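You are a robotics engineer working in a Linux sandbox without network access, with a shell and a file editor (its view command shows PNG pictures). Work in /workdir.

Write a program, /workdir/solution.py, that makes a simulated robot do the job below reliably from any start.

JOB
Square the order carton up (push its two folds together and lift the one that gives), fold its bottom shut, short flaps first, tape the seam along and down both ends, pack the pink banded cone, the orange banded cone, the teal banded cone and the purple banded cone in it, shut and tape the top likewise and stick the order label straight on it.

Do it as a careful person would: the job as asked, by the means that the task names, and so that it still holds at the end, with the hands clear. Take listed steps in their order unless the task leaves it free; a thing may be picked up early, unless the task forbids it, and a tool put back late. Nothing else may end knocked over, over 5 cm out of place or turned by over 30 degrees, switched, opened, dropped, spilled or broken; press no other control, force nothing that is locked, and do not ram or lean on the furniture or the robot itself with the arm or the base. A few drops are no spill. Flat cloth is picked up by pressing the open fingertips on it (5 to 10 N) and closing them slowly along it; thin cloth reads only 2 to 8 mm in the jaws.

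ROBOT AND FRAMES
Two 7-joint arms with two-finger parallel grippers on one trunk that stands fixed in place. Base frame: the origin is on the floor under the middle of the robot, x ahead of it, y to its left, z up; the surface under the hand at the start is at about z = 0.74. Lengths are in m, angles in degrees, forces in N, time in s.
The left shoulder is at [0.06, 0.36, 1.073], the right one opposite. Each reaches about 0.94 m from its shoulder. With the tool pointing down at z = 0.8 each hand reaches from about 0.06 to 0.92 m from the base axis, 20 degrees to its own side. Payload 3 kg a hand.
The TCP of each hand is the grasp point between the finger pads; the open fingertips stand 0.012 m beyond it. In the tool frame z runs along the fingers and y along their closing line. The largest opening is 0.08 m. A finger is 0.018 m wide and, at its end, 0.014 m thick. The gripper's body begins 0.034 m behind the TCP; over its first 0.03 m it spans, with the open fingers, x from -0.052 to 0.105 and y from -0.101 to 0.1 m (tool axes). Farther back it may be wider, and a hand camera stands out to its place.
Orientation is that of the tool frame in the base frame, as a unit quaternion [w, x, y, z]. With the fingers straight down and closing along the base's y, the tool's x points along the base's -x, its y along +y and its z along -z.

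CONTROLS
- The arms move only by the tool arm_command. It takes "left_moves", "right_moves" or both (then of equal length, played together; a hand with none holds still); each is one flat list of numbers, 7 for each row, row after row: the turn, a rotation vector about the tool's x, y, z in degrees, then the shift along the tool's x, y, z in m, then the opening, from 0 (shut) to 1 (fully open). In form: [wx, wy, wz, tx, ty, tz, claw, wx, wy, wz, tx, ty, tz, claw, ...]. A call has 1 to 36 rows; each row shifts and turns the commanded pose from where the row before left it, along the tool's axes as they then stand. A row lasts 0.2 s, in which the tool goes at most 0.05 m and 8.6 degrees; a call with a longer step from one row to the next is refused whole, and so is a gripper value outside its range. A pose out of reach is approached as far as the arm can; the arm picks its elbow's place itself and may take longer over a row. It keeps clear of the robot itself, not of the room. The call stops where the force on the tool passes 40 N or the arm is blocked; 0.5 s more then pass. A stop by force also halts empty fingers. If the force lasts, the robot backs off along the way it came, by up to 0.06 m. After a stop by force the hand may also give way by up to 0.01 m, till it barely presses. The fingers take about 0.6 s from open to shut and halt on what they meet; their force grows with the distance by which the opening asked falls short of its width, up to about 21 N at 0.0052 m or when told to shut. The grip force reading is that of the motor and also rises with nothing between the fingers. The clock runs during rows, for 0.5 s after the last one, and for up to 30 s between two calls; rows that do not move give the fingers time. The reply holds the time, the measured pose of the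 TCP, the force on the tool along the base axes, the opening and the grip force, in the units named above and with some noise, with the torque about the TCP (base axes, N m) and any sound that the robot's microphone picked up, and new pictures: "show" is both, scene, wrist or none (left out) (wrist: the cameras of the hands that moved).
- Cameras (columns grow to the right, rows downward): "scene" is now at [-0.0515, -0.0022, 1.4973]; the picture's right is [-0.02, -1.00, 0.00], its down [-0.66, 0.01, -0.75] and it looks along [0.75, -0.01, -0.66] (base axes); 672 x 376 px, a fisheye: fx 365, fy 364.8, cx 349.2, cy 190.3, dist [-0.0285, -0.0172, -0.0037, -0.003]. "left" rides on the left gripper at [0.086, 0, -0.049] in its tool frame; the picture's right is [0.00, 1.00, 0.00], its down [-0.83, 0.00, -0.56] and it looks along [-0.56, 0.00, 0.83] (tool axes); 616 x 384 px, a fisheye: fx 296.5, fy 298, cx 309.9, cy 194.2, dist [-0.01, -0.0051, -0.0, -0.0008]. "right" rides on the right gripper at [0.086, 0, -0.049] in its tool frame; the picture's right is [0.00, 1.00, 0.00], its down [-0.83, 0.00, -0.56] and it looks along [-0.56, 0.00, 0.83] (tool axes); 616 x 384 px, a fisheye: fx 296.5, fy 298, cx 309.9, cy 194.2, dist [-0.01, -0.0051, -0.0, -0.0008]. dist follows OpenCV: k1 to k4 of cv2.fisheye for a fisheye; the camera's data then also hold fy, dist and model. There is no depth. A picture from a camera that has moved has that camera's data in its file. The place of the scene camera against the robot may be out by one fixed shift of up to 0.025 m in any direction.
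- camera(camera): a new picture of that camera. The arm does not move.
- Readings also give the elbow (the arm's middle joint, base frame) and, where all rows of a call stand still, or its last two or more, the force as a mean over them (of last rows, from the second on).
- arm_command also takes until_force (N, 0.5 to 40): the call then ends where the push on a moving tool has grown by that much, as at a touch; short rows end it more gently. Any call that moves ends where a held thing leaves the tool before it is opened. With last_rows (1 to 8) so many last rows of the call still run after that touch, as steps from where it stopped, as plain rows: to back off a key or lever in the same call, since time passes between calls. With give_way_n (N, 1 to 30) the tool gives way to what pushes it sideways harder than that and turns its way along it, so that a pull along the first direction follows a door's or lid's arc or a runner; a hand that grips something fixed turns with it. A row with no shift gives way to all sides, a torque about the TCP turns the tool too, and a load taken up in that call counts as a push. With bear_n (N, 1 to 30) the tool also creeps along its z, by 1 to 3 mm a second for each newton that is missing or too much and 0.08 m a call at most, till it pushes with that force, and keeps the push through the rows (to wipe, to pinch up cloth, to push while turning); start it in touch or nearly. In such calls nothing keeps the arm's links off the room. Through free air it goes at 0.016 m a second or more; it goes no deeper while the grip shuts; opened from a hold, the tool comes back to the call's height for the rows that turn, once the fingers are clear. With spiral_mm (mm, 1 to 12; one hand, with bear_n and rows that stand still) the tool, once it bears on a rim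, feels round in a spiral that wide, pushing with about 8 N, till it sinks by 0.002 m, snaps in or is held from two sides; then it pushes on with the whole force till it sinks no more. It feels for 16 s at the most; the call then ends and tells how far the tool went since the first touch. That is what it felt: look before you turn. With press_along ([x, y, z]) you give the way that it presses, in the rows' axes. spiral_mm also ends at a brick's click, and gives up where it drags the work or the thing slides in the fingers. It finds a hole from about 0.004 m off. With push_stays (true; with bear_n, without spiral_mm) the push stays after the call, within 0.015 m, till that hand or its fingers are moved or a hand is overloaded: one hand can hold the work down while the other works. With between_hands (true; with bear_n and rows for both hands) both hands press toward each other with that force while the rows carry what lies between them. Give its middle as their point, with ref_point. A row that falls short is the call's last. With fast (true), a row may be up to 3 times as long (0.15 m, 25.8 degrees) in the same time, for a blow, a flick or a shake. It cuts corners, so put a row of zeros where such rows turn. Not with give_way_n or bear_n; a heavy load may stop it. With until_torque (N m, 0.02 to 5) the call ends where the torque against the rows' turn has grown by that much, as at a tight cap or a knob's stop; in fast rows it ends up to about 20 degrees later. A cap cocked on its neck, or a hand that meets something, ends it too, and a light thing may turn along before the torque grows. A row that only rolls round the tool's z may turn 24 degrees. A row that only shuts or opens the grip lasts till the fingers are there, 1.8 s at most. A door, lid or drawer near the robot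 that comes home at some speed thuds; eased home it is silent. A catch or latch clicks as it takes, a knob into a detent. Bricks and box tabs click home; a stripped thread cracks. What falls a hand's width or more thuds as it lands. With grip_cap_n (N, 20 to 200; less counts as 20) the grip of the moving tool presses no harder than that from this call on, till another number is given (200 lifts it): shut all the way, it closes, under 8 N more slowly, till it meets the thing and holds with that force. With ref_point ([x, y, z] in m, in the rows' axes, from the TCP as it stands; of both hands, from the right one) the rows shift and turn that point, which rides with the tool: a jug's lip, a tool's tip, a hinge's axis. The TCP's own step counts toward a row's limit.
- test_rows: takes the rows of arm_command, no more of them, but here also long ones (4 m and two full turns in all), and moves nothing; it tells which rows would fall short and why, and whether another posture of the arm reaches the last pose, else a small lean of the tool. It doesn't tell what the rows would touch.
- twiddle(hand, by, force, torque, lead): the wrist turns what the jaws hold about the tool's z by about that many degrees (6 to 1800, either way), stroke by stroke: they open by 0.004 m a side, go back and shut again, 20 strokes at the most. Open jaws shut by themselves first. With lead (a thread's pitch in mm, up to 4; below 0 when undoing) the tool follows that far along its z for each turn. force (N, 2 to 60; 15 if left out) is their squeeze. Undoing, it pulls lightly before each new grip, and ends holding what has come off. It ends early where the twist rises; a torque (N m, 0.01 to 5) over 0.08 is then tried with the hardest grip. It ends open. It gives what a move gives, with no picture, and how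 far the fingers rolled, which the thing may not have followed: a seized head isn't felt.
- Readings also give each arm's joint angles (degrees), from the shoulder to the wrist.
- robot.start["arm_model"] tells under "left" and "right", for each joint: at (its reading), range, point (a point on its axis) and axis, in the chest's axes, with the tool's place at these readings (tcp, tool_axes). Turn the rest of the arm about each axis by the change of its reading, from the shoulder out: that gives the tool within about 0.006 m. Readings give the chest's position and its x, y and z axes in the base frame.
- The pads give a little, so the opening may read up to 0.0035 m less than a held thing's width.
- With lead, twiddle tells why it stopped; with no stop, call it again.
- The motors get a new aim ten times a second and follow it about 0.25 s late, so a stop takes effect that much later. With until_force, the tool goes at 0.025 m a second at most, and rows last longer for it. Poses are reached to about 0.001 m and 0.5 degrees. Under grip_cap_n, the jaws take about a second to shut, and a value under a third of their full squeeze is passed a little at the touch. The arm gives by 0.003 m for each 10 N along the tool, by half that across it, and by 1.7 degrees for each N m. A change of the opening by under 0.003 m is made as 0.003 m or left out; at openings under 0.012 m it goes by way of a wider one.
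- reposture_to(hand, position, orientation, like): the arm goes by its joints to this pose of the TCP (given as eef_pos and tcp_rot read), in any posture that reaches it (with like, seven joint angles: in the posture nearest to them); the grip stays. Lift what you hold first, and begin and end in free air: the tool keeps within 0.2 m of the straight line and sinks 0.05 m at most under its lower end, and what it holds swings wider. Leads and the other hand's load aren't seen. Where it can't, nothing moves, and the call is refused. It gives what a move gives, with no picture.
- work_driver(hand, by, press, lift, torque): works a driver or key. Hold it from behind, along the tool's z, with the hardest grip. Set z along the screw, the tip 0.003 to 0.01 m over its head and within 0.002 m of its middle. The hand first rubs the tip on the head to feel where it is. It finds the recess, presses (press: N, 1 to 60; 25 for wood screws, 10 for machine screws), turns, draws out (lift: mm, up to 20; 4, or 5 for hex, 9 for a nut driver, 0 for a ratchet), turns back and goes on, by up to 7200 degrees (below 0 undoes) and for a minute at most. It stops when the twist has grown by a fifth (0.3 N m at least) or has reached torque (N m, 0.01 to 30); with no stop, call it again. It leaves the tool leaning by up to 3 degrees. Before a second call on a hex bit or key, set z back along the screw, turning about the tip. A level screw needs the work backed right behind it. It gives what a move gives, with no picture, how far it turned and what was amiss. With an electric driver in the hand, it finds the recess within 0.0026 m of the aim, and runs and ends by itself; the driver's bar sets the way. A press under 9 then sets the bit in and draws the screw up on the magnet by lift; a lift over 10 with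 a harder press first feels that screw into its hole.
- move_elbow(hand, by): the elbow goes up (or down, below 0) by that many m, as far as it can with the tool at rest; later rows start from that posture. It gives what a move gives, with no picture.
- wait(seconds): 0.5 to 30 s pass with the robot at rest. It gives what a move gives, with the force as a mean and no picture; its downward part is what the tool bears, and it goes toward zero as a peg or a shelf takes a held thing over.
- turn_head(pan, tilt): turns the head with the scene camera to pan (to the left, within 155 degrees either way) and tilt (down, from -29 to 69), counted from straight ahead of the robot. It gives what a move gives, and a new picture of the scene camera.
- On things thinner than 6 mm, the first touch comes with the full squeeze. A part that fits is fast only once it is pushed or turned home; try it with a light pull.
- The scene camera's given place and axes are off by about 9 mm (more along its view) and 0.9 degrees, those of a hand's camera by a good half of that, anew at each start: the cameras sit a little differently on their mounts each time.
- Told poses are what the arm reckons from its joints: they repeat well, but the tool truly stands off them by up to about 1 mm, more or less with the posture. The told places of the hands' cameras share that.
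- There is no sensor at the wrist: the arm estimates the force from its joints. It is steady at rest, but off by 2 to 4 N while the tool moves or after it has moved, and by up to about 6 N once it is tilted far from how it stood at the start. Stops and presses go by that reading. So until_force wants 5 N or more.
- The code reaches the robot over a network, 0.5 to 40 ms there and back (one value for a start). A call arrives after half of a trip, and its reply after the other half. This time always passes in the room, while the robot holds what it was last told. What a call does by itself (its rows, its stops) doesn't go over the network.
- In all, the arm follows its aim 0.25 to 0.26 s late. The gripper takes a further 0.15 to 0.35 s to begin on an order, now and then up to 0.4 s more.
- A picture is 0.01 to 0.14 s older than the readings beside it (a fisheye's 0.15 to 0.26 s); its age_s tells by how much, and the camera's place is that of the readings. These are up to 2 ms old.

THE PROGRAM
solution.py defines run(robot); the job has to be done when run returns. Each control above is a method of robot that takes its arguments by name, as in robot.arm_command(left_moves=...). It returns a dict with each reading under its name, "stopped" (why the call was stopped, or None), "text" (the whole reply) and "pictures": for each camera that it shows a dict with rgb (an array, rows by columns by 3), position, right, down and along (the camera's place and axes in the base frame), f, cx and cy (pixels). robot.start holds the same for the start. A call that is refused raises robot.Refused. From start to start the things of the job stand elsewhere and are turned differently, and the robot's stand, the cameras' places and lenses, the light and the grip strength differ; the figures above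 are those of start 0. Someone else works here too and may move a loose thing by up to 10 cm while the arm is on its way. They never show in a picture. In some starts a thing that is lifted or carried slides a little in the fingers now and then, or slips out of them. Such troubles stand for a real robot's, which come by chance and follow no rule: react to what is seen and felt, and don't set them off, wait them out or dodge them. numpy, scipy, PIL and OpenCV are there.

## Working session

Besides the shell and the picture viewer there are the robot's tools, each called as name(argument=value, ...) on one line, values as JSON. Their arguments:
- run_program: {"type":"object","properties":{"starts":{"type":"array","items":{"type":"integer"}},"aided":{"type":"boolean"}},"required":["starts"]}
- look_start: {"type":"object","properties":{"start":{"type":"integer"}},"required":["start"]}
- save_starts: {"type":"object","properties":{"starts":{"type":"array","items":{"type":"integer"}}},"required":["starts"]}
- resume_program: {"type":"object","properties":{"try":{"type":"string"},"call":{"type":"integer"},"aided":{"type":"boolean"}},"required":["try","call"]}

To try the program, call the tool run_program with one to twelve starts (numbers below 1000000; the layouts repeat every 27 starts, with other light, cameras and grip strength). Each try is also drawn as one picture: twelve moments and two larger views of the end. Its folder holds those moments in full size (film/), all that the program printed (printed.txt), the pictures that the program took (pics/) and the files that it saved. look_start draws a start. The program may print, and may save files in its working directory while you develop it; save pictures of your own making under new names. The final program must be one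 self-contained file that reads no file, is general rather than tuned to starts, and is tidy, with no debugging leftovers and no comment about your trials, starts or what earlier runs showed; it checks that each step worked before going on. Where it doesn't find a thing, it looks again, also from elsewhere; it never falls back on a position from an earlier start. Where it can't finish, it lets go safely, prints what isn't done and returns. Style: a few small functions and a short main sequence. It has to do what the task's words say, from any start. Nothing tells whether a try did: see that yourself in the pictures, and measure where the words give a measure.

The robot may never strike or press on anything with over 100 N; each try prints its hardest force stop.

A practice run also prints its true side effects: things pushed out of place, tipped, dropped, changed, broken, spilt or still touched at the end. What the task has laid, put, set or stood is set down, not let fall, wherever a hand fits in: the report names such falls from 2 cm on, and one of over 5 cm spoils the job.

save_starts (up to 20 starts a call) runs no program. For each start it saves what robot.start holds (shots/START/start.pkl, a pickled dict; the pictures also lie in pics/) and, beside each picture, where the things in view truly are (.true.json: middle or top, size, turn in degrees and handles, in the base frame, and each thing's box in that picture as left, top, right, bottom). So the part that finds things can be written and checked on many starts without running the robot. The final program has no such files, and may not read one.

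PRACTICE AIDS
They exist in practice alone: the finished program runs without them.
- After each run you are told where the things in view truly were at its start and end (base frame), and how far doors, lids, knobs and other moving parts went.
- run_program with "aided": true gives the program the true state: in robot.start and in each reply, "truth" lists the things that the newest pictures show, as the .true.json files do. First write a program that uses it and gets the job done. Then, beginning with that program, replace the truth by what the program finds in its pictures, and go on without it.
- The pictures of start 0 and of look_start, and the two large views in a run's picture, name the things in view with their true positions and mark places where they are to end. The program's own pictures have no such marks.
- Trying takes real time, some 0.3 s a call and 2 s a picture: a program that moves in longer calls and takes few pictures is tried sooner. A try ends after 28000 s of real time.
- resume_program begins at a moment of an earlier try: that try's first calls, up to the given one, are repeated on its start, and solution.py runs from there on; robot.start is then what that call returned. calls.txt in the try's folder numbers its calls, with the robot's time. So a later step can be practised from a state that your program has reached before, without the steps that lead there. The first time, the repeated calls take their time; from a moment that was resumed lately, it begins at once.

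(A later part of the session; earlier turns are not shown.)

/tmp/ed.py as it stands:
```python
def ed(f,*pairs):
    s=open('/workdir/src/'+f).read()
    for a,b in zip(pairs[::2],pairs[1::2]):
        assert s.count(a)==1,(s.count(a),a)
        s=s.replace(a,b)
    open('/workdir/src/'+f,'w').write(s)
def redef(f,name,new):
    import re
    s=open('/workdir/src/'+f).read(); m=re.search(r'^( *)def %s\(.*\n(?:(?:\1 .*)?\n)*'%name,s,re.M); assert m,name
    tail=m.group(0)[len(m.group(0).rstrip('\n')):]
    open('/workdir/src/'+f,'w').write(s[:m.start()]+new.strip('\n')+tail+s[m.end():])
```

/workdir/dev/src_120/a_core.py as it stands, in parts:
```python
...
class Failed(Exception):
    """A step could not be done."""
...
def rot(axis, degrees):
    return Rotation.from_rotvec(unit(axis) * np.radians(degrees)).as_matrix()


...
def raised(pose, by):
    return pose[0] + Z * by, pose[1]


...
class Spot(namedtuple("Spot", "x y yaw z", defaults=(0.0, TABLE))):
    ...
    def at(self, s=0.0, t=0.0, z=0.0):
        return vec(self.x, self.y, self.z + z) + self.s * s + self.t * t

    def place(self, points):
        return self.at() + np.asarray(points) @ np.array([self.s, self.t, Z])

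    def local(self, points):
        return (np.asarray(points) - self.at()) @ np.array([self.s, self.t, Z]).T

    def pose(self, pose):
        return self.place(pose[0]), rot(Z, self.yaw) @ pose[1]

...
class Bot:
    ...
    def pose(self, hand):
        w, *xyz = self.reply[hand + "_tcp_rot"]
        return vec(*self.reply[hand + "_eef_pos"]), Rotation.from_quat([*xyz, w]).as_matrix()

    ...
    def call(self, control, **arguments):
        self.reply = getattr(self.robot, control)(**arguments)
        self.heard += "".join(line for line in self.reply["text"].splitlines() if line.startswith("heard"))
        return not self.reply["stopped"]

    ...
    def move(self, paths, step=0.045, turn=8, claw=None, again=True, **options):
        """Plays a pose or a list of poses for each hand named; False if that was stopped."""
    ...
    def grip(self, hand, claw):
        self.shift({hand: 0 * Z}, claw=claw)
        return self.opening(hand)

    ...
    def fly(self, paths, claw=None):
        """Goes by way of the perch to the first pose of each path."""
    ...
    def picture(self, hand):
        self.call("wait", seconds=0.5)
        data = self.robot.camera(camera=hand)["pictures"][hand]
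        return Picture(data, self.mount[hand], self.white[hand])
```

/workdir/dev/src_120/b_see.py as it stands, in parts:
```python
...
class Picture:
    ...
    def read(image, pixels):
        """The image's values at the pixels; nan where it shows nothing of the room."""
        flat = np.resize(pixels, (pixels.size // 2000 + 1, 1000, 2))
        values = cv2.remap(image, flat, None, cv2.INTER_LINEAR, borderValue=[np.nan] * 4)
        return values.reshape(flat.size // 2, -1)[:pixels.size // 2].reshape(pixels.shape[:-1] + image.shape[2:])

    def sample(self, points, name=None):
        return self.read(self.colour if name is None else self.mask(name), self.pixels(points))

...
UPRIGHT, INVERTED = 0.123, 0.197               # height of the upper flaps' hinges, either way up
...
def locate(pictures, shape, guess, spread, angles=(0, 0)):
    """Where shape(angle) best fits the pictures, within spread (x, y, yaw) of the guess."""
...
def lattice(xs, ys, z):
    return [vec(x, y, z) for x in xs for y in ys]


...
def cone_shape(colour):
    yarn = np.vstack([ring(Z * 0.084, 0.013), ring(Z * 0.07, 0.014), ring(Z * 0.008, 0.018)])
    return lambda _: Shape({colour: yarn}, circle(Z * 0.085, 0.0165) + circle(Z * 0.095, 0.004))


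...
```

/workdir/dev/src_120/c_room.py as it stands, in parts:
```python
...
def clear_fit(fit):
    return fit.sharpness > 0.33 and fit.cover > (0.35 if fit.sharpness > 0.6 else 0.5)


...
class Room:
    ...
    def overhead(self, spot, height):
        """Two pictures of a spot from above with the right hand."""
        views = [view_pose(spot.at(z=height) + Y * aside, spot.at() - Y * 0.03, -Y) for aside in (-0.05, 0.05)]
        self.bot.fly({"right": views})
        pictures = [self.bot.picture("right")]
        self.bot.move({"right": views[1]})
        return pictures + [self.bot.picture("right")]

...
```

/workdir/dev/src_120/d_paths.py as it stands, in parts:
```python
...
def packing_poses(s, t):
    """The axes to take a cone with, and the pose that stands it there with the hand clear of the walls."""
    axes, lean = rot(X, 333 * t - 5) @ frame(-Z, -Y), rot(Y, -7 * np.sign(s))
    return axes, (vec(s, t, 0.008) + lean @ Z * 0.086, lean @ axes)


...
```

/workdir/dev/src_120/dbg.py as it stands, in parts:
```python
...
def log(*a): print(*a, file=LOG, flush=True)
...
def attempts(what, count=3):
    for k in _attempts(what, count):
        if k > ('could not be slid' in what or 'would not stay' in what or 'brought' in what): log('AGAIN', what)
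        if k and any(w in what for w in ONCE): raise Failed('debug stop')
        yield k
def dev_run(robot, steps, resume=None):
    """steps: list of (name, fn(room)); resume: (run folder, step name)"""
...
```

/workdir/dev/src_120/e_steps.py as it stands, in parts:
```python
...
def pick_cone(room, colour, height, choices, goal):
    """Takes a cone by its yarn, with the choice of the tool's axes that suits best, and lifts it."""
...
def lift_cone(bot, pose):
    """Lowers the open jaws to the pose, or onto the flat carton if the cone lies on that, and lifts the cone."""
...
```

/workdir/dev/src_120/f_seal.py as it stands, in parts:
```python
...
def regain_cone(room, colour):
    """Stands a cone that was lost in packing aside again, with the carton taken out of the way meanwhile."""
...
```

View /workdir/v/m.png

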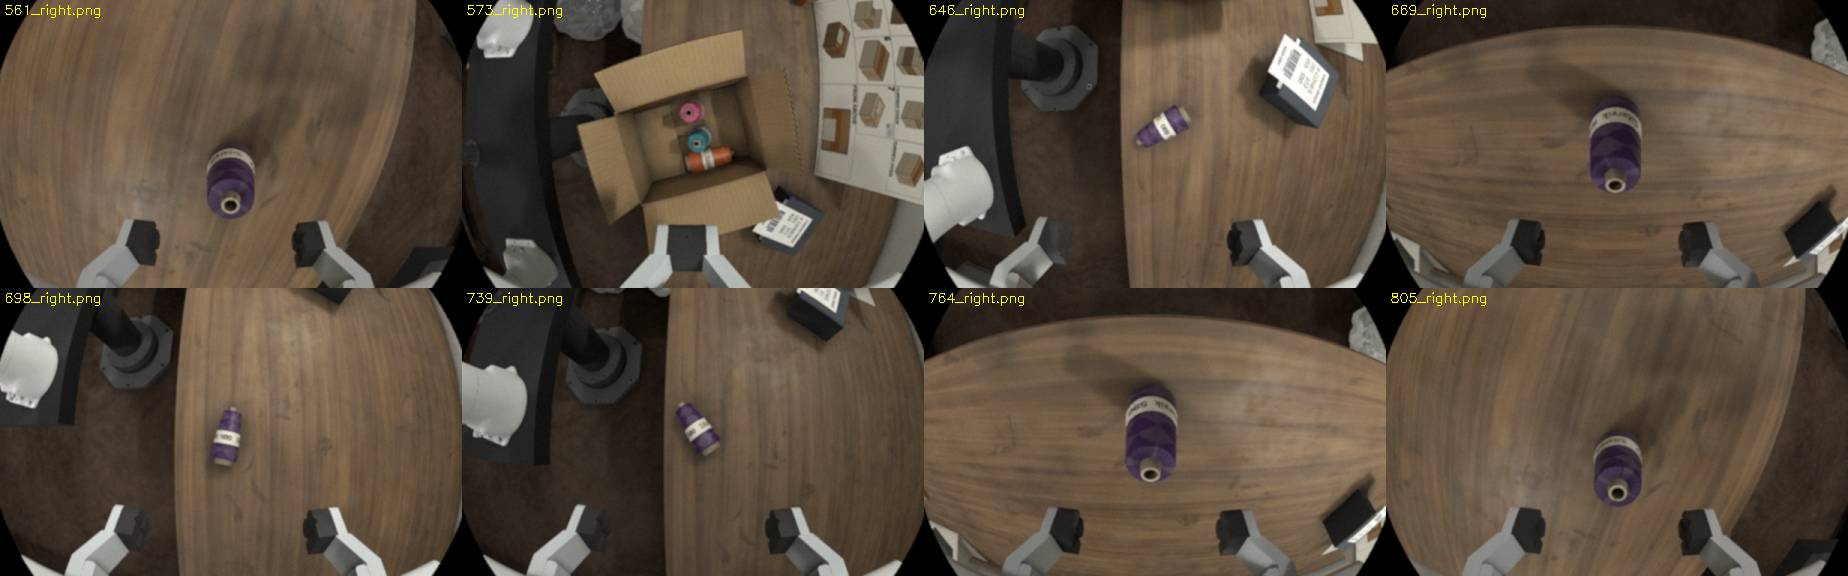

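```bash
cd /workdir; cat > solution.py <<'EOF'
def run(robot):
    print(robot.start.get("text", "")[:700])
    robot.wait(seconds=2)
EOF
awk '$1>=455 && $1<=522 {printf "%s:%s%s ", $1, $2, ($4=="arm_command"?"":substr($4,1,1))} END {print ""}' runs/120_start4074/calls.txt | fold -w 200
```

```text
455:790.3 456:791.3w 457:791.3c 458:792.5 459:793.5w 460:793.5c 461:795.9 462:801.3r 463:803.5 464:804.4 465:805.4w 466:805.4c 467:808.2 468:809.8 469:810.9 470:815.2 471:818.5 472:824.5r 473:825.6 47
4:826.6w 475:826.6c 476:827.6 477:828.6w 478:828.6c 479:830.9 480:836.2r 481:838.7 482:839.6 483:840.6w 484:840.7c 485:843.5 486:845.0 487:846.1 488:850.2 489:851.6 490:853.1 491:854.9 492:855.8 493:8
56.9 494:858.4 495:860.9 496:866.0r 497:867.2 498:868.2w 499:868.3c 500:869.2 501:870.2w 502:870.2c 503:873.3 504:878.5r 505:880.8 506:882.5 507:883.5w 508:883.5c 509:886.4 510:888.2 511:889.3 512:892
.5 513:894.3 514:899.2r 515:900.4 516:901.4w 517:901.4c 518:902.6 519:903.6w 520:903.6c 521:906.0 522:907.3r 
```

resume_program(try="120_start4074", call=513)

```text
start 4074: the program ran to its end; ended at 897 s after 1 calls; force stops 0; side effects: order cone was dropped, not set down; picture: runs/121_start4074/film.png
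truly, at the start (base frame, m): pink banded cone middle [0.588, -0.173, 0.787], turned -102.0 degrees; order carton inside top [0.54, 0.222, 0.818], turned -91.0 degrees; orange banded cone middle [0.495, -0.178, 0.787], turned -111.0 degrees; teal banded cone middle [0.559, -0.099, 0.787], turned -127.0 degrees; purple banded cone middle [0.613, -0.252, 0.787], turned -21.0 degrees; order label middle [0.743, -0.128, 0.815], turned -118.0 degrees; order carton left bottom flap middle [0.5, 0.253, 0.748], turned to 0.0 degrees (shut 90.0, open 0.0); order carton front bottom flap middle [0.496, 0.223, 0.742], turned to 0.0 degrees (shut 90.0, open 0.0); order carton left wall middle [0.595, 0.251, 0.748], turned to 2.0 degrees (shut 90.0, open 0.0); order carton back bottom flap middle [0.494, 0.073, 0.751], turned to 0.0 degrees (shut 90.0, open 0.0); order carton back wall middle [0.593, 0.071, 0.751], turned to 178.0 degrees (shut 90.0, open 0.0); order carton right bottom flap middle [0.497, 0.043, 0.744], turned to -0.0 degrees (shut 90.0, open 0.0); order carton right wall middle [0.592, 0.041, 0.744], turned to 2.0 degrees (shut 90.0, open 0.0); order carton left top flap middle [0.69, 0.25, 0.748], turned to 0.0 degrees (shut 90.0, open 0.0); order carton front top flap middle [0.694, 0.22, 0.742], turned to 0.0 degrees (shut 90.0, open 0.0); order carton back top flap middle [0.691, 0.07, 0.751], turned to 0.0 degrees (shut 90.0, open 0.0)
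truly, at the end (base frame, m): order carton middle [0.534, 0.125, 0.802], turned 16.0 degrees; pink banded cone middle [0.553, 0.096, 0.793], turned -105.0 degrees; order carton inside top [0.556, 0.051, 0.748], turned 16.0 degrees; orange banded cone middle [0.589, 0.005, 0.765], turned 104.0 degrees; teal banded cone middle [0.566, 0.046, 0.793], turned -126.0 degrees; purple banded cone middle [0.516, -0.231, 0.758], turned -62.0 degrees; order label middle [0.743, -0.128, 0.815], turned -118.0 degrees; order carton back top flap middle [0.579, -0.052, 0.888], turned to -48.3 degrees (shut 90.0, open 0.0); order carton left top flap middle [0.434, 0.017, 0.894], turned to -25.5 degrees (shut 90.0, open 0.0); order carton front top flap middle [0.527, 0.153, 0.888], turned to -48.9 degrees (shut 90.0, open 0.0)
truly, parts that move: order carton left bottom flap turns from 90 (shut) to 0 (open) degrees: 0 at the start, 0 to 97.4 on the way, 89.8 at the end; order carton front bottom flap turns from 90 (shut) to 0 (open) degrees: 0 at the start, -1.3 to 90.3 on the way, 90.1 at the end; order carton left wall turns from 90 (shut) to 0 (open) degrees: 2 at the start, 2 to 135 on the way, 92.4 at the end; order carton back bottom flap turns from 90 (shut) to 0 (open) degrees: 0 at the start, -22.8 to 90.3 on the way, 90.1 at the end; order carton back wall turns from 90 (shut) to 0 (open) degrees: 178 at the start, 45 to 178 on the way, 87.6 at the end; order carton right bottom flap turns from 90 (shut) to 0 (open) degrees: -0 at the start, -0 to 98.5 on the way, 89.8 at the end; order carton right wall turns from 90 (shut) to 0 (open) degrees: 2 at the start, 2 to 135 on the way, 92.4 at the end; order carton left top flap turns from 90 (shut) to 0 (open) degrees: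 0 at the start, -25.6 to 0 on the way, -25.5 at the end
clock: 894.3
left_eef_pos: [0.4996, 0.4507, 1.1796]
left_tcp_rot: [-0.146, 0.037, 0.958, -0.246]
left_force: [-0.4, -3.2, -0.2]
left_torque: [0.24, 0.06, -0.11]
left_opening: 0.0798
left_finger_force: 0.1
left_joint angles: [-8.2, -3.7, -12.5, 106.0, 18.9, 104.5, -24.6]
left_elbow: [0.117, 0.386, 1.3939]
right_eef_pos: [0.5002, -0.2705, 1.1793]
right_tcp_rot: [0.146, 0.789, -0.585, 0.117]
right_force: [0.9, -2.3, -0.5]
right_torque: [0.1, 0.11, 0.17]
right_opening: 0.0
right_finger_force: 28.1
right_joint angles: [11.6, -17.1, 7.6, 121.4, -18.5, 82.2, -84.6]
right_elbow: [0.044, -0.352, 1.399]
left joints allow a turn about the tool's z of: [180.0, -140.0]
right joints allow a turn about the
```

resume_program(try="120_start4074", call=617)

```text
start 4074: the program ran to its end; ended at 1046 s after 1 calls; force stops 0; side effects: order cone was dropped, not set down; order cone was dropped, not set down; purple banded cone was let fall 11 cm into its place; picture: runs/122_start4074/film.png
truly, at the start (base frame, m): pink banded cone middle [0.588, -0.173, 0.787], turned -102.0 degrees; order carton inside top [0.54, 0.222, 0.818], turned -91.0 degrees; orange banded cone middle [0.495, -0.178, 0.787], turned -111.0 degrees; teal banded cone middle [0.559, -0.099, 0.787], turned -127.0 degrees; purple banded cone middle [0.613, -0.252, 0.787], turned -21.0 degrees; order label middle [0.743, -0.128, 0.815], turned -118.0 degrees; order carton left bottom flap middle [0.5, 0.253, 0.748], turned to 0.0 degrees (shut 90.0, open 0.0); order carton front bottom flap middle [0.496, 0.223, 0.742], turned to 0.0 degrees (shut 90.0, open 0.0); order carton left wall middle [0.595, 0.251, 0.748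], turned to 2.0 degrees (shut 90.0, open 0.0); order carton back bottom flap middle [0.494, 0.073, 0.751], turned to 0.0 degrees (shut 90.0, open 0.0); order carton back wall middle [0.593, 0.071, 0.751], turned to 178.0 degrees (shut 90.0, open 0.0); order carton right bottom flap middle [0.497, 0.043, 0.744], turned to -0.0 degrees (shut 90.0, open 0.0); order carton right wall middle [0.592, 0.041, 0.744], turned to 2.0 degrees (shut 90.0, open 0.0); order carton left top flap middle [0.69, 0.25, 0.748], turned to 0.0 degrees (shut 90.0, open 0.0); order carton front top flap middle [0.694, 0.22, 0.742], turned to 0.0 degrees (shut 90.0, open 0.0); order carton back top flap middle [0.691, 0.07, 0.751], turned to 0.0 degrees (shut 90.0, open 0.0)
truly, at the end (base frame, m): order carton middle [0.55, 0.178, 0.802], turned 13.0 degrees; pink banded cone middle [0.567, 0.147, 0.793], turned -108.0 degrees; order carton inside top [0.567, 0.103, 0.748], turned 13.0 degrees; orange banded cone middle [0.598, 0.055, 0.765], turned 101.0 degrees; teal banded cone middle [0.577, 0.098, 0.793], turned -129.0 degrees; purple banded cone middle [0.525, -0.587, 0.787], turned -157.0 degrees; order label middle [0.743, -0.128, 0.815], turned -118.0 degrees; order carton front top flap middle [0.543, 0.206, 0.888], turned to -48.9 degrees (shut 90.0, open 0.0)
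truly, parts that move: order carton left bottom flap turns from 90 (shut) to 0 (open) degrees: 0 at the start, 0 to 89.8 on the way, 89.8 at the end; order carton front bottom flap turns from 90 (shut) to 0 (open) degrees: 0 at the start, 0 to 90.1 on the way, 90.1 at the end; order carton left wall turns from 90 (shut) to 0 (open) degrees: 2 at the start, 2 to 92.4 on the way, 92.4 at the end; order carton back bottom flap turns from 90 (shut) to 0 (open) degrees: 0 at the start, 0 to 0 on the way, 0 at the end; order carton back wall turns from 90 (shut) to 0 (open) degrees: 178 at the start, 87.6 to 178 on the way, 87.6 at the end; order carton right bottom flap turns from 90 (shut) to 0 (open) degrees: -0 at the start, -0 to 89.8 on the way, 89.8 at the end; order carton right wall turns from 90 (shut) to 0 (open) degrees: 2 at the start, 2 to 92.4 on the way, 92.4 at the end; order carton left top flap turns from 90 (shut) to 0 (open) degrees: 0 at the start, -25.5 to 0 on the way, -25.5 at the end
clock: 1043.1
left_eef_pos: [0.5005, 0.45, 1.1799]
left_tcp_rot: [-0.056, -0.447, 0.893, 0.005]
left_force: [0.5, -0.9, 0.0]
left_mean force: [0.39, -0.89, -0.08]
left_torque: [0.24, 0.07, 0.15]
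left_opening: 0.0798
left_finger_force: 0.1
left_joint angles: [-2.5, -16.2, -8.4, 118.7, -1.1, 83.7, 42.9]
left_elbow: [0.0502, 0.3718, 1.3989]
right_eef_pos: [0.5284, -0.587, 0.9301]
right_tcp_rot: [0.001, -0.001, 1.0, -0.001]
right_force: [-0.7, -3.1, 0.1]
right_mean force: [-0.72, -3.04, -0.19]
right_torque: [0.17, -0.08, 0.23]
right_opening: 0.0676
right_finger_force: 0.1
right_joint angles: [-11.6, 7.3, -14.2, 132.6, 2.6, 40.2, -27.8]
right_elbow: [0.1732, -0.4039, 1.3762]
right joints allow a
```

```bash
cd /workdir; cat > solution.py <<'EOF'
def run(robot):
    print("\n".join(l for l in robot.start.get("text", "").split("\n") if not l.startswith("left"))[:900], robot.start.get("stopped"))
    robot.wait(seconds=2)
EOF
grep -h "left the tool" runs/1*/log.txt | grep -E "pack/put_cone|pack/lift|pick_cone/lift" | cut -c1-200 | head -40; for f in $(grep -l "pack/put_cone.*left the tool" runs/*/log.txt); do echo $f; done | wc -l
```

```text
[520 894] pick_cone/lift_cone | r 522,-600,934 e-1,0,-7 a0 F0,-1,-2 o0 STOP stopped in row 3 (right hand): the held thing left the tool; the comma
[380 638] pick_cone/lift_cone | r 564,-700,942 e-1,0,1 a0 F1,0,0 o15 STOP stopped in row 3 (right hand): the held thing left the tool; the comma heard: thud
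[73 112] pick_cone/lift_cone | r 669,-206,929 e-1,0,-1 a0 F0,-1,2 o25 STOP stopped in row 3 (right hand): the held thing left the tool; the comma
[440 779] pick_cone/lift_cone | r 735,-601,939 e0,0,-2 a0 F0,-2,-1 o0 STOP stopped in row 3 (right hand): the held thing left the tool; the comma
[532 920] pack/put_cone | r 552,-552,1044 e7,-519,1 a5 F-1,-4,-3 o0 !q-9,-6,-8,132,-27,46,-105 STOP stopped in row 7 (right hand): the held thing left the tool; the comma heard: thud
[380 632] pick_cone/lift_cone | r 634,-601,940 e0,0,-1 a0 F0,-2,3 o0 STOP stopped in row 3 (right hand): the held thing left the tool; the comma
[382 678] pack/put_cone | r 443,-181,1044 e25,-148,0 a2 F0,1,1 o0 !q5,-25,17,150,22,48,-85 STOP stopped in row 13 (right hand): the held thing left the tool; the comm heard: thud
[47 66] pick_cone/lift_cone | r 557,-259,929 e0,0,-1 a0 F1,1,-1 o25 STOP stopped in row 3 (right hand): the held thing left the tool; the comma
[135 193] pick_cone/lift_cone | r 623,-352,930 e0,0,0 a0 F1,0,-1 o0 STOP stopped in row 3 (right hand): the held thing left the tool; the comma
[499 899] pick_cone/lift_cone | r 653,-600,942 e0,0,1 a0 F-1,-1,-1 o23 STOP stopped in row 3 (right hand): the held thing left the tool; the comma
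[343 559] pick_cone/lift_cone | r 733,-287,929 e0,0,-1 a0 F-1,0,0 o0 STOP stopped in row 3 (right hand): the held thing left the tool; the comma
4
```

resume_program(try="120_start4074", call=470)

```text
start 4074: the program ran to its end; ended at 818 s after 1 calls; force stops 0; side effects: order cone was dropped, not set down; picture: runs/123_start4074/film.png
truly, at the start (base frame, m): pink banded cone middle [0.588, -0.173, 0.787], turned -102.0 degrees; order carton inside top [0.54, 0.222, 0.818], turned -91.0 degrees; orange banded cone middle [0.495, -0.178, 0.787], turned -111.0 degrees; teal banded cone middle [0.559, -0.099, 0.787], turned -127.0 degrees; purple banded cone middle [0.613, -0.252, 0.787], turned -21.0 degrees; order label middle [0.743, -0.128, 0.815], turned -118.0 degrees; order carton left bottom flap middle [0.5, 0.253, 0.748], turned to 0.0 degrees (shut 90.0, open 0.0); order carton front bottom flap middle [0.496, 0.223, 0.742], turned to 0.0 degrees (shut 90.0, open 0.0); order carton left wall middle [0.595, 0.251, 0.748], turned to 2.0 degrees (shut 90.0, open 0.0); order carton back bottom flap middle [0.494, 0.073, 0.751], turned to 0.0 degrees (shut 90.0, open 0.0); order carton back wall middle [0.593, 0.071, 0.751], turned to 178.0 degrees (shut 90.0, open 0.0); order carton right bottom flap middle [0.497, 0.043, 0.744], turned to -0.0 degrees (shut 90.0, open 0.0); order carton right wall middle [0.592, 0.041, 0.744], turned to 2.0 degrees (shut 90.0, open 0.0); order carton left top flap middle [0.69, 0.25, 0.748], turned to 0.0 degrees (shut 90.0, open 0.0); order carton front top flap middle [0.694, 0.22, 0.742], turned to 0.0 degrees (shut 90.0, open 0.0); order carton back top flap middle [0.691,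 0.07, 0.751], turned to 0.0 degrees (shut 90.0, open 0.0)
truly, at the end (base frame, m): order carton middle [0.534, 0.125, 0.802], turned 16.0 degrees; pink banded cone middle [0.553, 0.096, 0.793], turned -105.0 degrees; order carton inside top [0.556, 0.051, 0.748], turned 16.0 degrees; orange banded cone middle [0.589, 0.006, 0.765], turned 101.0 degrees; teal banded cone middle [0.741, -0.6, 0.787], turned -127.0 degrees; purple banded cone middle [0.631, -0.6, 0.787], turned -21.0 degrees; order label middle [0.743, -0.128, 0.815], turned -118.0 degrees; order carton front top flap middle [0.526, 0.153, 0.888], turned to -48.9 degrees (shut 90.0, open 0.0); order carton left top flap middle [0.434, 0.017, 0.894], turned to -25.5 degrees (shut 90.0, open 0.0); order carton back top flap middle [0.579, -0.052, 0.888], turned to -48.3 degrees (shut 90.0, open 0.0); order carton right top flap middle [0.67, 0.084, 0.894], turned to -23.4 degrees (shut 90.0, open 0.0); order carton back wall middle [0.571, -0.024, 0.802], turned to 87.6 degrees (shut 90.0, open 0.0); order carton left wall middle [0.45, 0.021, 0.802], turned to 92.4 degrees (shut 90.0, open 0.0); order carton right wall middle [0.655, 0.08, 0.802], turned to 92.4 degrees (shut 90.0, open 0.0); order carton front bottom flap middle [0.545, 0.088, 0.742], turned to 90.2 degrees (shut 90.0, open 0.0); order carton left bottom flap middle [0.487, 0.03, 0.746], turned to 89.9 degrees (shut 90.0, open 0.0)
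truly, parts that move: order carton left bottom flap turns from 90 (shut) to 0 (open) degrees: 0 at the start, 0 to 97.4 on the way, 89.9 at the end; order carton front bottom flap turns from 90 (shut) to 0 (open) degrees: 0 at the start, -1.3 to 90.3 on the way, 90.2 at the end; order carton left wall turns from 90 (shut) to 0 (open) degrees: 2 at the start, 2 to 135 on the way, 92.4 at the end; order carton back bottom flap turns from 90 (shut) to 0 (open) degrees: 0 at the start, -22.8 to 90.3 on the way, 90.1 at the end; order carton back wall turns from 90 (shut) to 0 (open) degrees: 178 at the start, 45 to 178 on the way, 87.6 at the end; order carton right bottom flap turns from 90 (shut) to 0 (open) degrees: -0 at the start, -0 to 98.5 on the way, 89.9 at the end; order carton right wall turns from 90 (shut) to 0 (open) degrees: 2 at the start, 2 to 135 on the way, 92.4 at the end; order carton left top flap turns from 90 (shut) to 0 (open) degrees: 0 at the start, -25.6 to 0 on the way, -25.5 at the end
clock: 815.2
right_eef_pos: [0.5369, 0.061, 1.0436]
right_tcp_rot: [0.048, 0.798, -0.6, -0.037]
right_force: [0.8, -3.2, -0.4]
right_torque: [0.08, -0.11, 0.12]
right_opening: 0.0
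right_finger_force: 30.7
right_joint angles: [24.3, 21.3, 19.1, 93.9, -3.9, 72.2, -62.1]
right_elbow: [0.22, -0.258, 1.339]
right joints allow a turn about the tool's z of: [190.0, -170.0]
chest position: [0.0001, 0.0, 1.073]
chest axes: [[1.0, 0.0002, 0.0], [-0.0002, 1.0, 0.0], [0.0, 0.0, 1.0]]
head pan, tilt: [24.7, 43.4]
heard: thud
stopped in row 18 (right hand): the held thing left the tool; the commanded pose is now the measured one stopped in row 18 (right hand): the held thing left the tool; the commanded pose is now the measured one
```

```bash
cd /workdir; python3 - <<'EOF'
exec(open('/tmp/ed.py').read())
redef('f_seal.py', 'pack', '''
def reseat(room, colour, pose):
    """Takes up a cone that has slipped into the carton and sets it down at the pose; one that lies is out of the hand's reach."""
    bot, spot = room.bot, room.spots["carton"]
    for _ in range(3):
        fit = locate(room.overhead(spot, 0.45), cone_shape(colour), spot, (0.09, 0.09, 0))
        s, t, _ = spot.local(fit.spot.at())
        if clear_fit(fit) and abs(s) < 0.04 and abs(t) < 0.056:
            hold = spot.pose(packing_poses(s, t)[1])
            bot.fly({"right": [raised(hold, 0.21), hold]}, claw=0.8)
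            with suppress(Failed):
                lift_cone(bot, hold)
                return put_cone(bot, pose, 0.115)
    print("The %s cone slipped into the carton and could not be set down anew." % colour)


def pack(room, colour, place):
    """Stands a cone at that place (s, t) in the carton, and looks whether it is in."""
    (axes, pose), inside = packing_poses(*place), lattice(np.linspace(-0.1, 0.1, 51), np.linspace(-0.07, 0.07, 36), UPRIGHT)
    for _ in attempts("the %s cone could not be packed" % colour, 5):
        spot, slipped = room.spots["carton"], True
        with suppress(Failed):
            held = pick_cone(room, colour, 0.086, [rot(Z, spot.yaw) @ axes], spot)
            put_cone(room.bot, spot.pose(pose), 0.21, back=(room.spots[colour].at(z=0.086), held))
            slipped = False
        if min(np.nansum(picture.sample(spot.place(inside), colour)) for picture in room.overhead(spot, 0.45)) > 12:
            del room.spots[colour]
            if slipped:
                reseat(room, colour, spot.pose(pose))
            return
        regain_cone(room, colour)
''')
EOF
grep "=====" runs/118_start4055/log.txt
cat > /tmp/t_in.py <<'EOF'
_put = put_cone; DONE = []
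def put_cone(bot, pose, height, back=None):
    f = sys._getframe(1)
    if f.f_code.co_name == 'pack' and f.f_locals['colour'] not in DONE:
        DONE.append(f.f_locals['colour'])
        over = raised(pose, height); up = raised(bot.aim['right'], over[0][2] - bot.aim['right'][0][2])
        bot.move({'right': [up, over]}); bot.move({'right': raised(pose, (0.12, 0.07, 0.15, 0.09)[len(DONE) - 1])}); bot.grip('right', 0.7); bot.call('wait', seconds=2)
        log('DROPPED', DONE[-1]); raise Failed('x')
    return _put(bot, pose, height, back)
KEYS = 'find bench open stand square short bottom flip splay pack top label'.split()
STEPS = [(k, f) for k, (_, f) in zip(KEYS, STEPS)][:10] + [('end', let_go)]
def run(robot): dev_run(robot, STEPS, ('118_start4055', 'pack'))
EOF
./mk.sh src/[a-z]_*.py src/dbg.py /tmp/t_in.py; awk 'length>130' src/[a-z]_*.py
```

```text
===== find after call 0
===== bench after call 19
===== open after call 79
===== stand after call 129
===== square after call 139
===== short after call 171
===== bottom after call 218
===== flip after call 329
===== splay after call 355
===== pack after call 373
===== top after call 1207
===== label after call 1330
===== end after call 1396
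```

```bash
cd /workdir && cat src/f_seal.py && cat /tmp/t_in.py && cat /tmp/evs.sh && cat mk.sh
```

```text
PLACES = (0.02, 0.048), (-0.02, 0.016), (0.02, -0.016), (-0.02, -0.048)    # of the cones in the carton


def flap_angle(room, top, out):
    """Finds the carton and how far its short or long upper flaps are folded inward."""
    return room.look("carton", flaps_shape(top, out), (-80, 110)).angle


def fold_short(room, top):
    """Folds the short flaps so far in that they stay level."""
    bot = room.bot
    for attempt in attempts("the short flaps would not stay folded", 4):
        angle, spot = flap_angle(room, top, X), room.spots["carton"]
        if angle > 85.5:
            return
        ready, most = short_pose(top, angle, 1, 0.012), 174 + 3 * attempt
        fold = [short_pose(top, a, 1) for a in [*np.linspace(angle, most, 15), most, most, most, 140, 120, 90]]
        bot.fly(spot.paths(pair(raised(ready, 0.035), ready, *fold[::4])), claw=1)
        if bot.move(spot.paths(pair(ready)), until_force=10):
            bot.move(spot.paths(pair(*fold, raised(fold[-1], 0.1))), step=0.02)


def bear_down(bot):
    """Holds the shut flaps, and with them the carton, down under the right hand; False if it meets nothing."""
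    bot.pinning = "right"
    return bot.press({"right": -Z}, 22, 3400, 0.021)


def fold_long(room, top, angle):
    """Shuts the long flaps and leaves the right hand holding both of them down; False if something was in the way."""
    bot, spot = room.bot, room.spots["carton"]
    point, axes = long_pose(top, angle, 1, 0.015)
    fold = [long_pose(top, a, 1) for a in np.linspace(angle, 90, 12)] + [long_pose(top, 90, 1, -0.004)]
    across = [pin_pose(top, *place, 33, 0.002) for place in ((0, -0.039, 90), (0.045, -0.02, 100), (0.045, 0, 115))]
    bot.fly(spot.paths(joined(pair((point - 0.09 * axes[:, 2] + Z * 0.04, axes), *fold[::4]), {"right": across})), claw=1)
    if not (bot.move(spot.paths(pair((point, axes))), step=0.03) and bot.move(spot.paths(pair(*fold)), step=0.02)):
        return False
    bot.move(spot.paths({"left": [pin_pose(top, 0, 0.043, -90, 38, -0.008)], "right": across[:1]}), step=0.01)
    bot.move(spot.paths({"right": across[1:]}), step=0.01, turn=4)
    held = bear_down(bot)
    bot.move(spot.paths({"left": [pin_pose(top, 0, t, -90, 38, up) for t, up in ((0.06, 0.03), (0.15, 0.12))]}))
    return held


def take_gun(room, side=1):
    """Takes the gun up by its handle; with its plate up (side -1), the fingers slant in under that."""
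    bot, hover = room.bot, handle_pose(0.22, 0.09)
    point, axes = low = handle_pose() if side > 0 else handle_pose(-0.005, -0.008, 29)
    for _ in attempts("the tape gun could not be taken"):
        bot.fly(room.spots["gun"].paths({"left": [hover, low]}), claw=0.8)
        spot = room.approach("gun", gun_shape(side), "left", lambda spot: spot.pose(hover))
        bot.move({"left": spot.pose((point - 0.055 * axes[:, 2], axes))})
        if bot.move({"left": spot.pose(low)}, until_force=8) and 0.018 < bot.grip("left", 0) < 0.026:
            bot.move({"left": spot.pose(raised(low, 0.1))}, step=0.02)
            if bot.move({"left": spot.pose(raised(low, 0.3))}) and bot.opening("left") > 0.018:
                return
        bot.grip("left", 0.8)


def turn_gun(bot):
    """Hangs the gun, which the left hand holds by its wrong side, from the right hand, and takes it back turned round."""
    def beside(gap, lean, roller=-Z):
        return vec(0.47, gap - 0.1, 1.24), frame(-Y, roller) @ rot(Y, lean)

    spin = [(vec(0.47, -0.1, 1.33), frame(-Z, x)) for x in (-Y, -X, Y)]
    bot.fly({"left": [beside(0.17, 26, X), beside(0.17, 26), beside(0, 26)], "right": [raised(spin[0], 0.06), *spin]})
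    bot.grip("right", 0.8)
    bot.move({"left": [beside(0.17, 26), beside(0, 26)]})
    bot.move({"right": spin[0]}, step=0.02)
    must(bot.grip("right", 0) > 0.018, "the tape gun could not be handed over")
    bot.grip("left", 0.9)
    for hand, path in (("left", beside(0.17, 8)), ("right", spin), ("left", beside(0, 8))):
        bot.move({hand: path}, step=0.03)
    bot.grip("left", 0)
    bot.grip("right", 0.8)
    bot.shift({"right": Z * 0.06})
    bot.move({"left": [beside(0.17, 8), beside(0.17, 8, X)]})


def fetch_gun(room, top):
    """Finds the gun that was lost, slides the carton clear of it and takes it up the right way round."""
    side = room.search_gun()
    bring(room, Need(high_clasp(top, 0.025), BOX, (-15, 25), "gun"), top, shut=True)
    take_gun(room, side)
    if side < 0:
        turn_gun(room.bot)


def gun_slip(bot):
    """How far the gun has slid and drooped in the left hand, as the camera there sees its roll of tape."""
    picture, (point, axes) = bot.picture("left"), bot.pose("left")

    def score(tries, size):
        turns = Rotation.from_euler("y", tries[:, 2:3], degrees=True).as_matrix() @ axes.T
        hubs, width = HUB + tries[:, None, :3] * [1, 1, 0], 0.0002 + 0.006 * size
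        band, beside = (point + np.hstack([ring(hubs, 0.038 + way, 72), ring(hubs, 0.0535 - way, 72)]) @ turns
                        for way in (width, -width))
        step = np.linalg.norm(picture.sample(band) - picture.sample(beside), axis=-1)
        marks = step / (step + 0.3) + picture.sample(band, "tape")
        return np.nansum(marks, 1) / (np.isfinite(marks).sum(1) + 5)

    best = anneal(score, vec(-0.03, -0.004, -5, 0), vec(0.03, 0.004, 35, 0), 2000)
    must(bot.opening("left") > 0.018 and score(best[None], 0.3)[0] > 0.8, "the tape gun is not in the hand")
    return {"slide": best[0], "droop": best[2]}


def put_gun(room):
    """Lays the held gun back in its place; False if it was lost."""
    bot, spot, ahead = room.bot, room.gun_place, 0
    if bot.claw["left"] > 0 or bot.opening("left") < 0.018:
        return False
    bot.fly(spot.paths({"left": [handle_pose(0.3), handle_pose()]}))
    with suppress(Failed):
        ahead = -gun_slip(bot)["slide"]
    bot.move({"left": spot.pose(handle_pose(0.11, ahead))})
    bot.move({"left": spot.pose(handle_pose(0.001, ahead))}, step=0.01)
    held, room.spots["gun"] = bot.opening("left") > 0.018, spot
    bot.grip("left", 0.8)
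    bot.shift({"left": Z * 0.1})
    return held


def return_gun(room, top):
    for _ in attempts("the tape gun could not be put back", 4):
        if put_gun(room):
            return
        with suppress(Failed):
            fetch_gun(room, top)


class Taping:
    """The tape gun in the left hand at the carton's upper seam."""

    def __init__(self, room, top):
        self.bot, self.spot, self.top = room.bot, room.spots["carton"], top
        self.grasp, self.shut, self.pry = gun_slip(self.bot), self.bot.opening("left"), 0

    def roll(self, *places, step=0.005, turn=8):
        poses = [self.spot.pose(roller_pose(self.top, *place, **self.grasp, pry=self.pry)) for place in places]
        self.bot.heard = ""
        must(self.bot.move({"left": poses}, step=step, turn=turn) and self.bot.opening("left") > 0.018, "the tape run broke off")
        return self.bot.heard

    def along_wall(self, way, places, effort):
        """Twists the roller onto an end wall, a little harder wherever the tape is not heard to go on."""
        self.pry = (3.5 + effort) * way
        for place in places:
            for _ in range(3):
                if "rip" in self.roll(place):
                    break
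                self.pry += 1.5 * way

    def onto_top(self):
        """Takes the roller over the near corner and finds the height at which it bears on the flaps."""
        self.roll((-0.12, 0.008, -3), (-0.117, 0.019, -3))
        self.pry = (self.bot.opening("left") - self.shut) / PRYING
        self.roll((-0.099, 0.019, -3))
        must(self.bot.press({"left": -Z}, 7.9, 2850, 0.022), "the roller found no carton")
        sunk = self.bot.aim["left"][0][2] - self.spot.z - roller_pose(self.top, 0, 0.01, -3, **self.grasp)[0][2]
        self.spot, self.pry = self.spot.shifted(z=sunk), (self.bot.opening("left") - self.shut) / PRYING


def run_tape(room, top, effort):
    """Rolls tape up the near wall, along the seam and down the far wall, and cuts it by tipping the gun."""
    bot, spot = room.bot, room.spots["carton"]
    side_pin = [spot.pose(pin_pose(top, 0, -0.058, 90, 38, up)) for up in (0.02, 0)]
    bot.fly(spot.paths({"left": [roller_pose(top, *place) for place in (*WAY_IN, (0, 0.01, 15), FAR_END[-1])]}))
    gun = Taping(room, top)
    gun.roll(*WAY_IN, step=0.045)
    gun.along_wall(1, NEAR_END, effort)
    gun.onto_top()
    gun.roll((-0.075, 0.01, -8))    # leaning back keeps the handle off the right wrist
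    bot.move({"right": [raised(bot.aim["right"], 0.025), side_pin[0]]})
    bot.move({"right": side_pin[1]}, step=0.01)
    bear_down(bot)
    gun.roll((0, 0.01, 12), (0.104, 0.009, 25), step=0.008)
    gun.roll((0.118, 0.014, 35), (0.129, 0.008, 47), (0.129, -0.012, 58))
    gun.along_wall(-1, FAR_END, effort)
    any("snap" in gun.roll((0.121, -0.05, lean), turn=3) for lean in (40, 35, 30))
    gun.roll((0.145, -0.05, 40))
    gun.roll((0.145, 0.05, 25), WAY_IN[0], step=0.02)


def taped(room, pictures, line):
    """Whether there is tape along a line on the carton: its colour or, where it gleams, a change from the card beside it."""
    tape, *bare = (room.spots["carton"].place(np.vstack([line + Y * t for t in ts]))
                   for ts in ((-0.006, 0.006), (-0.045, -0.045), (0.045, 0.045)))
    seen = []
    for picture in pictures:
        change = np.fmin(*(np.linalg.norm(picture.sample(tape) - picture.sample(beside), axis=-1) for beside in bare))
        seen.append((picture.sample(tape, "tape") > 0.5) | (change > 0.2))
    return np.any(seen, 0).mean() > 0.85


def tape_on_top(room, top):
    return taped(room, room.pictures, np.linspace(vec(-0.095, 0, top + 0.002), vec(0.095, 0, top + 0.002), 12))


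def tape_down_end(room, top, end):
    """Whether the tape runs down the far (end 1) or near (-1) wall; its gloss can hide it from one side."""
    spot, pictures = room.spots["carton"], []
    leg = np.linspace(vec(0.109 * end, 0, top - 0.012), vec(0.109 * end, 0, top - 0.048), 3)
    for s, t, up in ((0.195, 0.01, 0.03), (0.21, 0.06, 0.1), (0.18, -0.01, 0.01)):
        view = spot.pose((vec(s * end, t, top + up), frame(-Z, Y)))
        room.bot.fly({"left": [raised(view, 0.1), view]}, claw=0)
        room.bot.move({"left": view})
        pictures.append(room.bot.picture("left"))
        if taped(room, pictures, leg):
            return True
    return False


def seal(room, top):
    """Shuts and tapes the carton's upper end, short flaps first."""
    bot, begun, effort = room.bot, False, 0
    for _ in attempts("the seam could not be taped", 5):
        bot.pinning = None
        if begun:
            bring(room, sealing(top), top, shut=True)
        angle = 40 if begun else flap_angle(room, top, Y)
        if angle < 30:
            fold_short(room, top)
        if not fold_long(room, top, angle):
            continue
        begun, aimed_at = True, room.spots["carton"]
        if not room.look("carton", shut_shape(top), hands=["left"], reach=0.03).spot.near(aimed_at, 0.016, 8):
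            continue    # the carton has slid, so the right hand may miss one flap
        with suppress(Failed):
            take_gun(room)
            run_tape(room, top, effort)
            effort += 4
        bot.pinning = None
        return_gun(room, top)
        room.look("carton", shut_shape(top))
        if tape_on_top(room, top) and all(tape_down_end(room, top, end) for end in (-1, 1)):
            return


def turn_over(room):
    """Turns the carton bottom down and takes it to a place where its top can be sealed."""
    for _ in attempts("the carton could not be turned over"):
        wish = room.plan(sealing(UPRIGHT), bring(room, LIFTING, INVERTED, shut=True))[0]
        if flip(room, room.plan(LOWERING, wish)[0]):
            break
    bring(room, sealing(UPRIGHT), UPRIGHT, shut=False)


def splay(room):
    """Bends the top flaps outward, out of the packing hand's way."""
    bot, spot = room.bot, room.spots["carton"]
    for pose, most, rest in ((long_pose, -105, -50), (short_pose, -60, -20)):
        ready = pose(UPRIGHT, 0, -1, 0.008)
        bend = [pose(UPRIGHT, angle, -1) for angle in [*range(0, most - 1, -15), most + 20, rest]]
        bot.fly(spot.paths(pair(raised(ready, 0.07), *bend[::3])), claw=1)
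        bot.move(spot.paths(pair(ready, *bend, raised(bend[-1], 0.08))), step=0.02)
    must(flap_angle(room, UPRIGHT, Y) < -35, "the top flaps would not stay open")


def regain_cone(room, colour):
    """Stands a cone that was lost in packing aside again, with the carton taken out of the way meanwhile."""
    room.spots["lost cone"] = room.search_cone(colour)._replace(yaw=room.spots["carton"].yaw)
    room.spots["open carton"] = bring(room, MAKING_WAY, UPRIGHT, shut=False)
    del room.spots["lost cone"]
    recover_cone(room, colour)
    clear_bench(room)
    del room.spots["open carton"]
    bring(room, sealing(UPRIGHT), UPRIGHT, shut=False)


def reseat(room, colour, pose):
    """Takes up a cone that has slipped into the carton and sets it down at the pose; one that lies is out of the hand's reach."""
    bot, spot = room.bot, room.spots["carton"]
    for _ in range(3):
        fit = locate(room.overhead(spot, 0.45), cone_shape(colour), spot, (0.09, 0.09, 0))
        s, t, _ = spot.local(fit.spot.at())
        if clear_fit(fit) and abs(s) < 0.04 and abs(t) < 0.056:
            hold = spot.pose(packing_poses(s, t)[1])
            bot.fly({"right": [raised(hold, 0.21), hold]}, claw=0.8)
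            with suppress(Failed):
                lift_cone(bot, hold)
                return put_cone(bot, pose, 0.115)
    print("The %s cone slipped into the carton and could not be set down anew." % colour)


def pack(room, colour, place):
    """Stands a cone at that place (s, t) in the carton, and looks whether it is in."""
    (axes, pose), inside = packing_poses(*place), lattice(np.linspace(-0.1, 0.1, 51), np.linspace(-0.07, 0.07, 36), UPRIGHT)
    for _ in attempts("the %s cone could not be packed" % colour, 5):
        spot, slipped = room.spots["carton"], True
        with suppress(Failed):
            held = pick_cone(room, colour, 0.086, [rot(Z, spot.yaw) @ axes], spot)
            put_cone(room.bot, spot.pose(pose), 0.21, back=(room.spots[colour].at(z=0.086), held))
            slipped = False
        if min(np.nansum(picture.sample(spot.place(inside), colour)) for picture in room.overhead(spot, 0.45)) > 12:
            del room.spots[colour]
            if slipped:
                reseat(room, colour, spot.pose(pose))
            return
        regain_cone(room, colour)


def take_label(room):
    """Peels the label off its feeder by the end that stands proud."""
    bot, end = room.bot, vec(-0.053, 0, 0.082)
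    for _ in attempts("the label could not be taken"):
        path = [label_pose(end + off, 35) for off in (Z * 0.1 - X * 0.06, -X * 0.05, 0)]
        bot.fly(joined(room.spots["label"].paths({"right": path}), room.spots["carton"].paths({"right": lay_path()})), claw=0.4)
        spot = room.approach("label", label_shape, "right", lambda spot: spot.pose(path[0]))
        bot.move({"right": spot.pose(path[1])})
        bot.move({"right": spot.pose(path[2])}, step=0.01)
        bot.grip("right", 0)
        bot.move({"right": [spot.pose(label_pose(end + (s, 0, z), 35)) for s, z in ((-0.01, 0.01), (-0.03, 0.05))]}, step=0.005)
        bot.move({"right": spot.pose(label_pose(end + (-0.05, 0, 0.19), 35))}, step=0.01)
        bare = bot.picture("right").sample(spot.place(label_shape(0).patches["white"]), "slate")
        if np.nanmean(bare) > 0.4 or bot.opening("right") > 0.0002:
            return


def dab(bot, spot, s):
    """Presses the label on under the left fingertips."""
    bot.move({"left": [raised(bot.aim["left"], 0.02), *(spot.pose(dab_pose(s, up)) for up in (0.015, 0))]}, step=0.01)
    bot.press({"left": -Z}, 12, 3000, 0.02)


def hold_label(bot, spot):
    """Brings the left hand onto the far end of the label that the right hand still holds."""
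    point, axes = dab_pose(0.04, 0.02)
    bot.pinning = "right"
    bot.fly(spot.paths({"left": [(point - 0.14 * axes[:, 2], axes), dab_pose(0.04), dab_pose(-0.04)]}), claw=0)
    bot.pinning = None
    bot.move({"left": spot.pose((point, axes))}, step=0.03)
    dab(bot, spot, 0.04)


def stick_label(room):
    """Rolls the label down on the carton's top and presses it on."""
    bot = room.bot
    spot = bring(room, LABELLING, UPRIGHT, shut=True)
    take_label(room)
    lay = lay_path()
    bot.move(spot.paths({"right": [raised(lay[0], 0.07), raised(lay[0], 0.02)]}), step=0.02, turn=4)
    bot.move(spot.paths({"right": lay}), step=0.005)
    hold_label(bot, spot)
    bot.grip("right", 0.2)
    bot.move(spot.paths({"right": peel_path()}), step=0.005)
    bot.shift({"right": Z * 0.05 - spot.t * 0.2})
    for s in (0, -0.04):
        dab(bot, spot, s)
    place = room.spots["label"] = spot.shifted(0, LABEL_LINE)
    must(room.look("label", stuck_shape).spot.near(place, 0.03, 6), "the label is not straight")
_put = put_cone; DONE = []
def put_cone(bot, pose, height, back=None):
    f = sys._getframe(1)
    if f.f_code.co_name == 'pack' and f.f_locals['colour'] not in DONE:
        DONE.append(f.f_locals['colour'])
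        over = raised(pose, height); up = raised(bot.aim['right'], over[0][2] - bot.aim['right'][0][2])
        bot.move({'right': [up, over]}); bot.move({'right': raised(pose, (0.12, 0.07, 0.15, 0.09)[len(DONE) - 1])}); bot.grip('right', 0.7); bot.call('wait', seconds=2)
        log('DROPPED', DONE[-1]); raise Failed('x')
    return _put(bot, pose, height, back)
KEYS = 'find bench open stand square short bottom flip splay pack top label'.split()
STEPS = [(k, f) for k, (_, f) in zip(KEYS, STEPS)][:10] + [('end', let_go)]
def run(robot): dev_run(robot, STEPS, ('118_start4055', 'pack'))
#!/bin/bash
for r in /workdir/runs/$1_start*; do r=${r##*/}; echo "== $r $(head -3 /workdir/runs/$r/printed.txt | cut -c1-200)"; /tmp/ev.sh $r "" "taped.*False" | grep -vE "swing_up.*changed by|MOVED stick_label|carry.*changed by|open_out/press" | uniq | cut -c1-170 | head -${2:-14}; done
#!/bin/bash
cd /workdir; cat "$@" > solution.py; python3 -m py_compile solution.py
```

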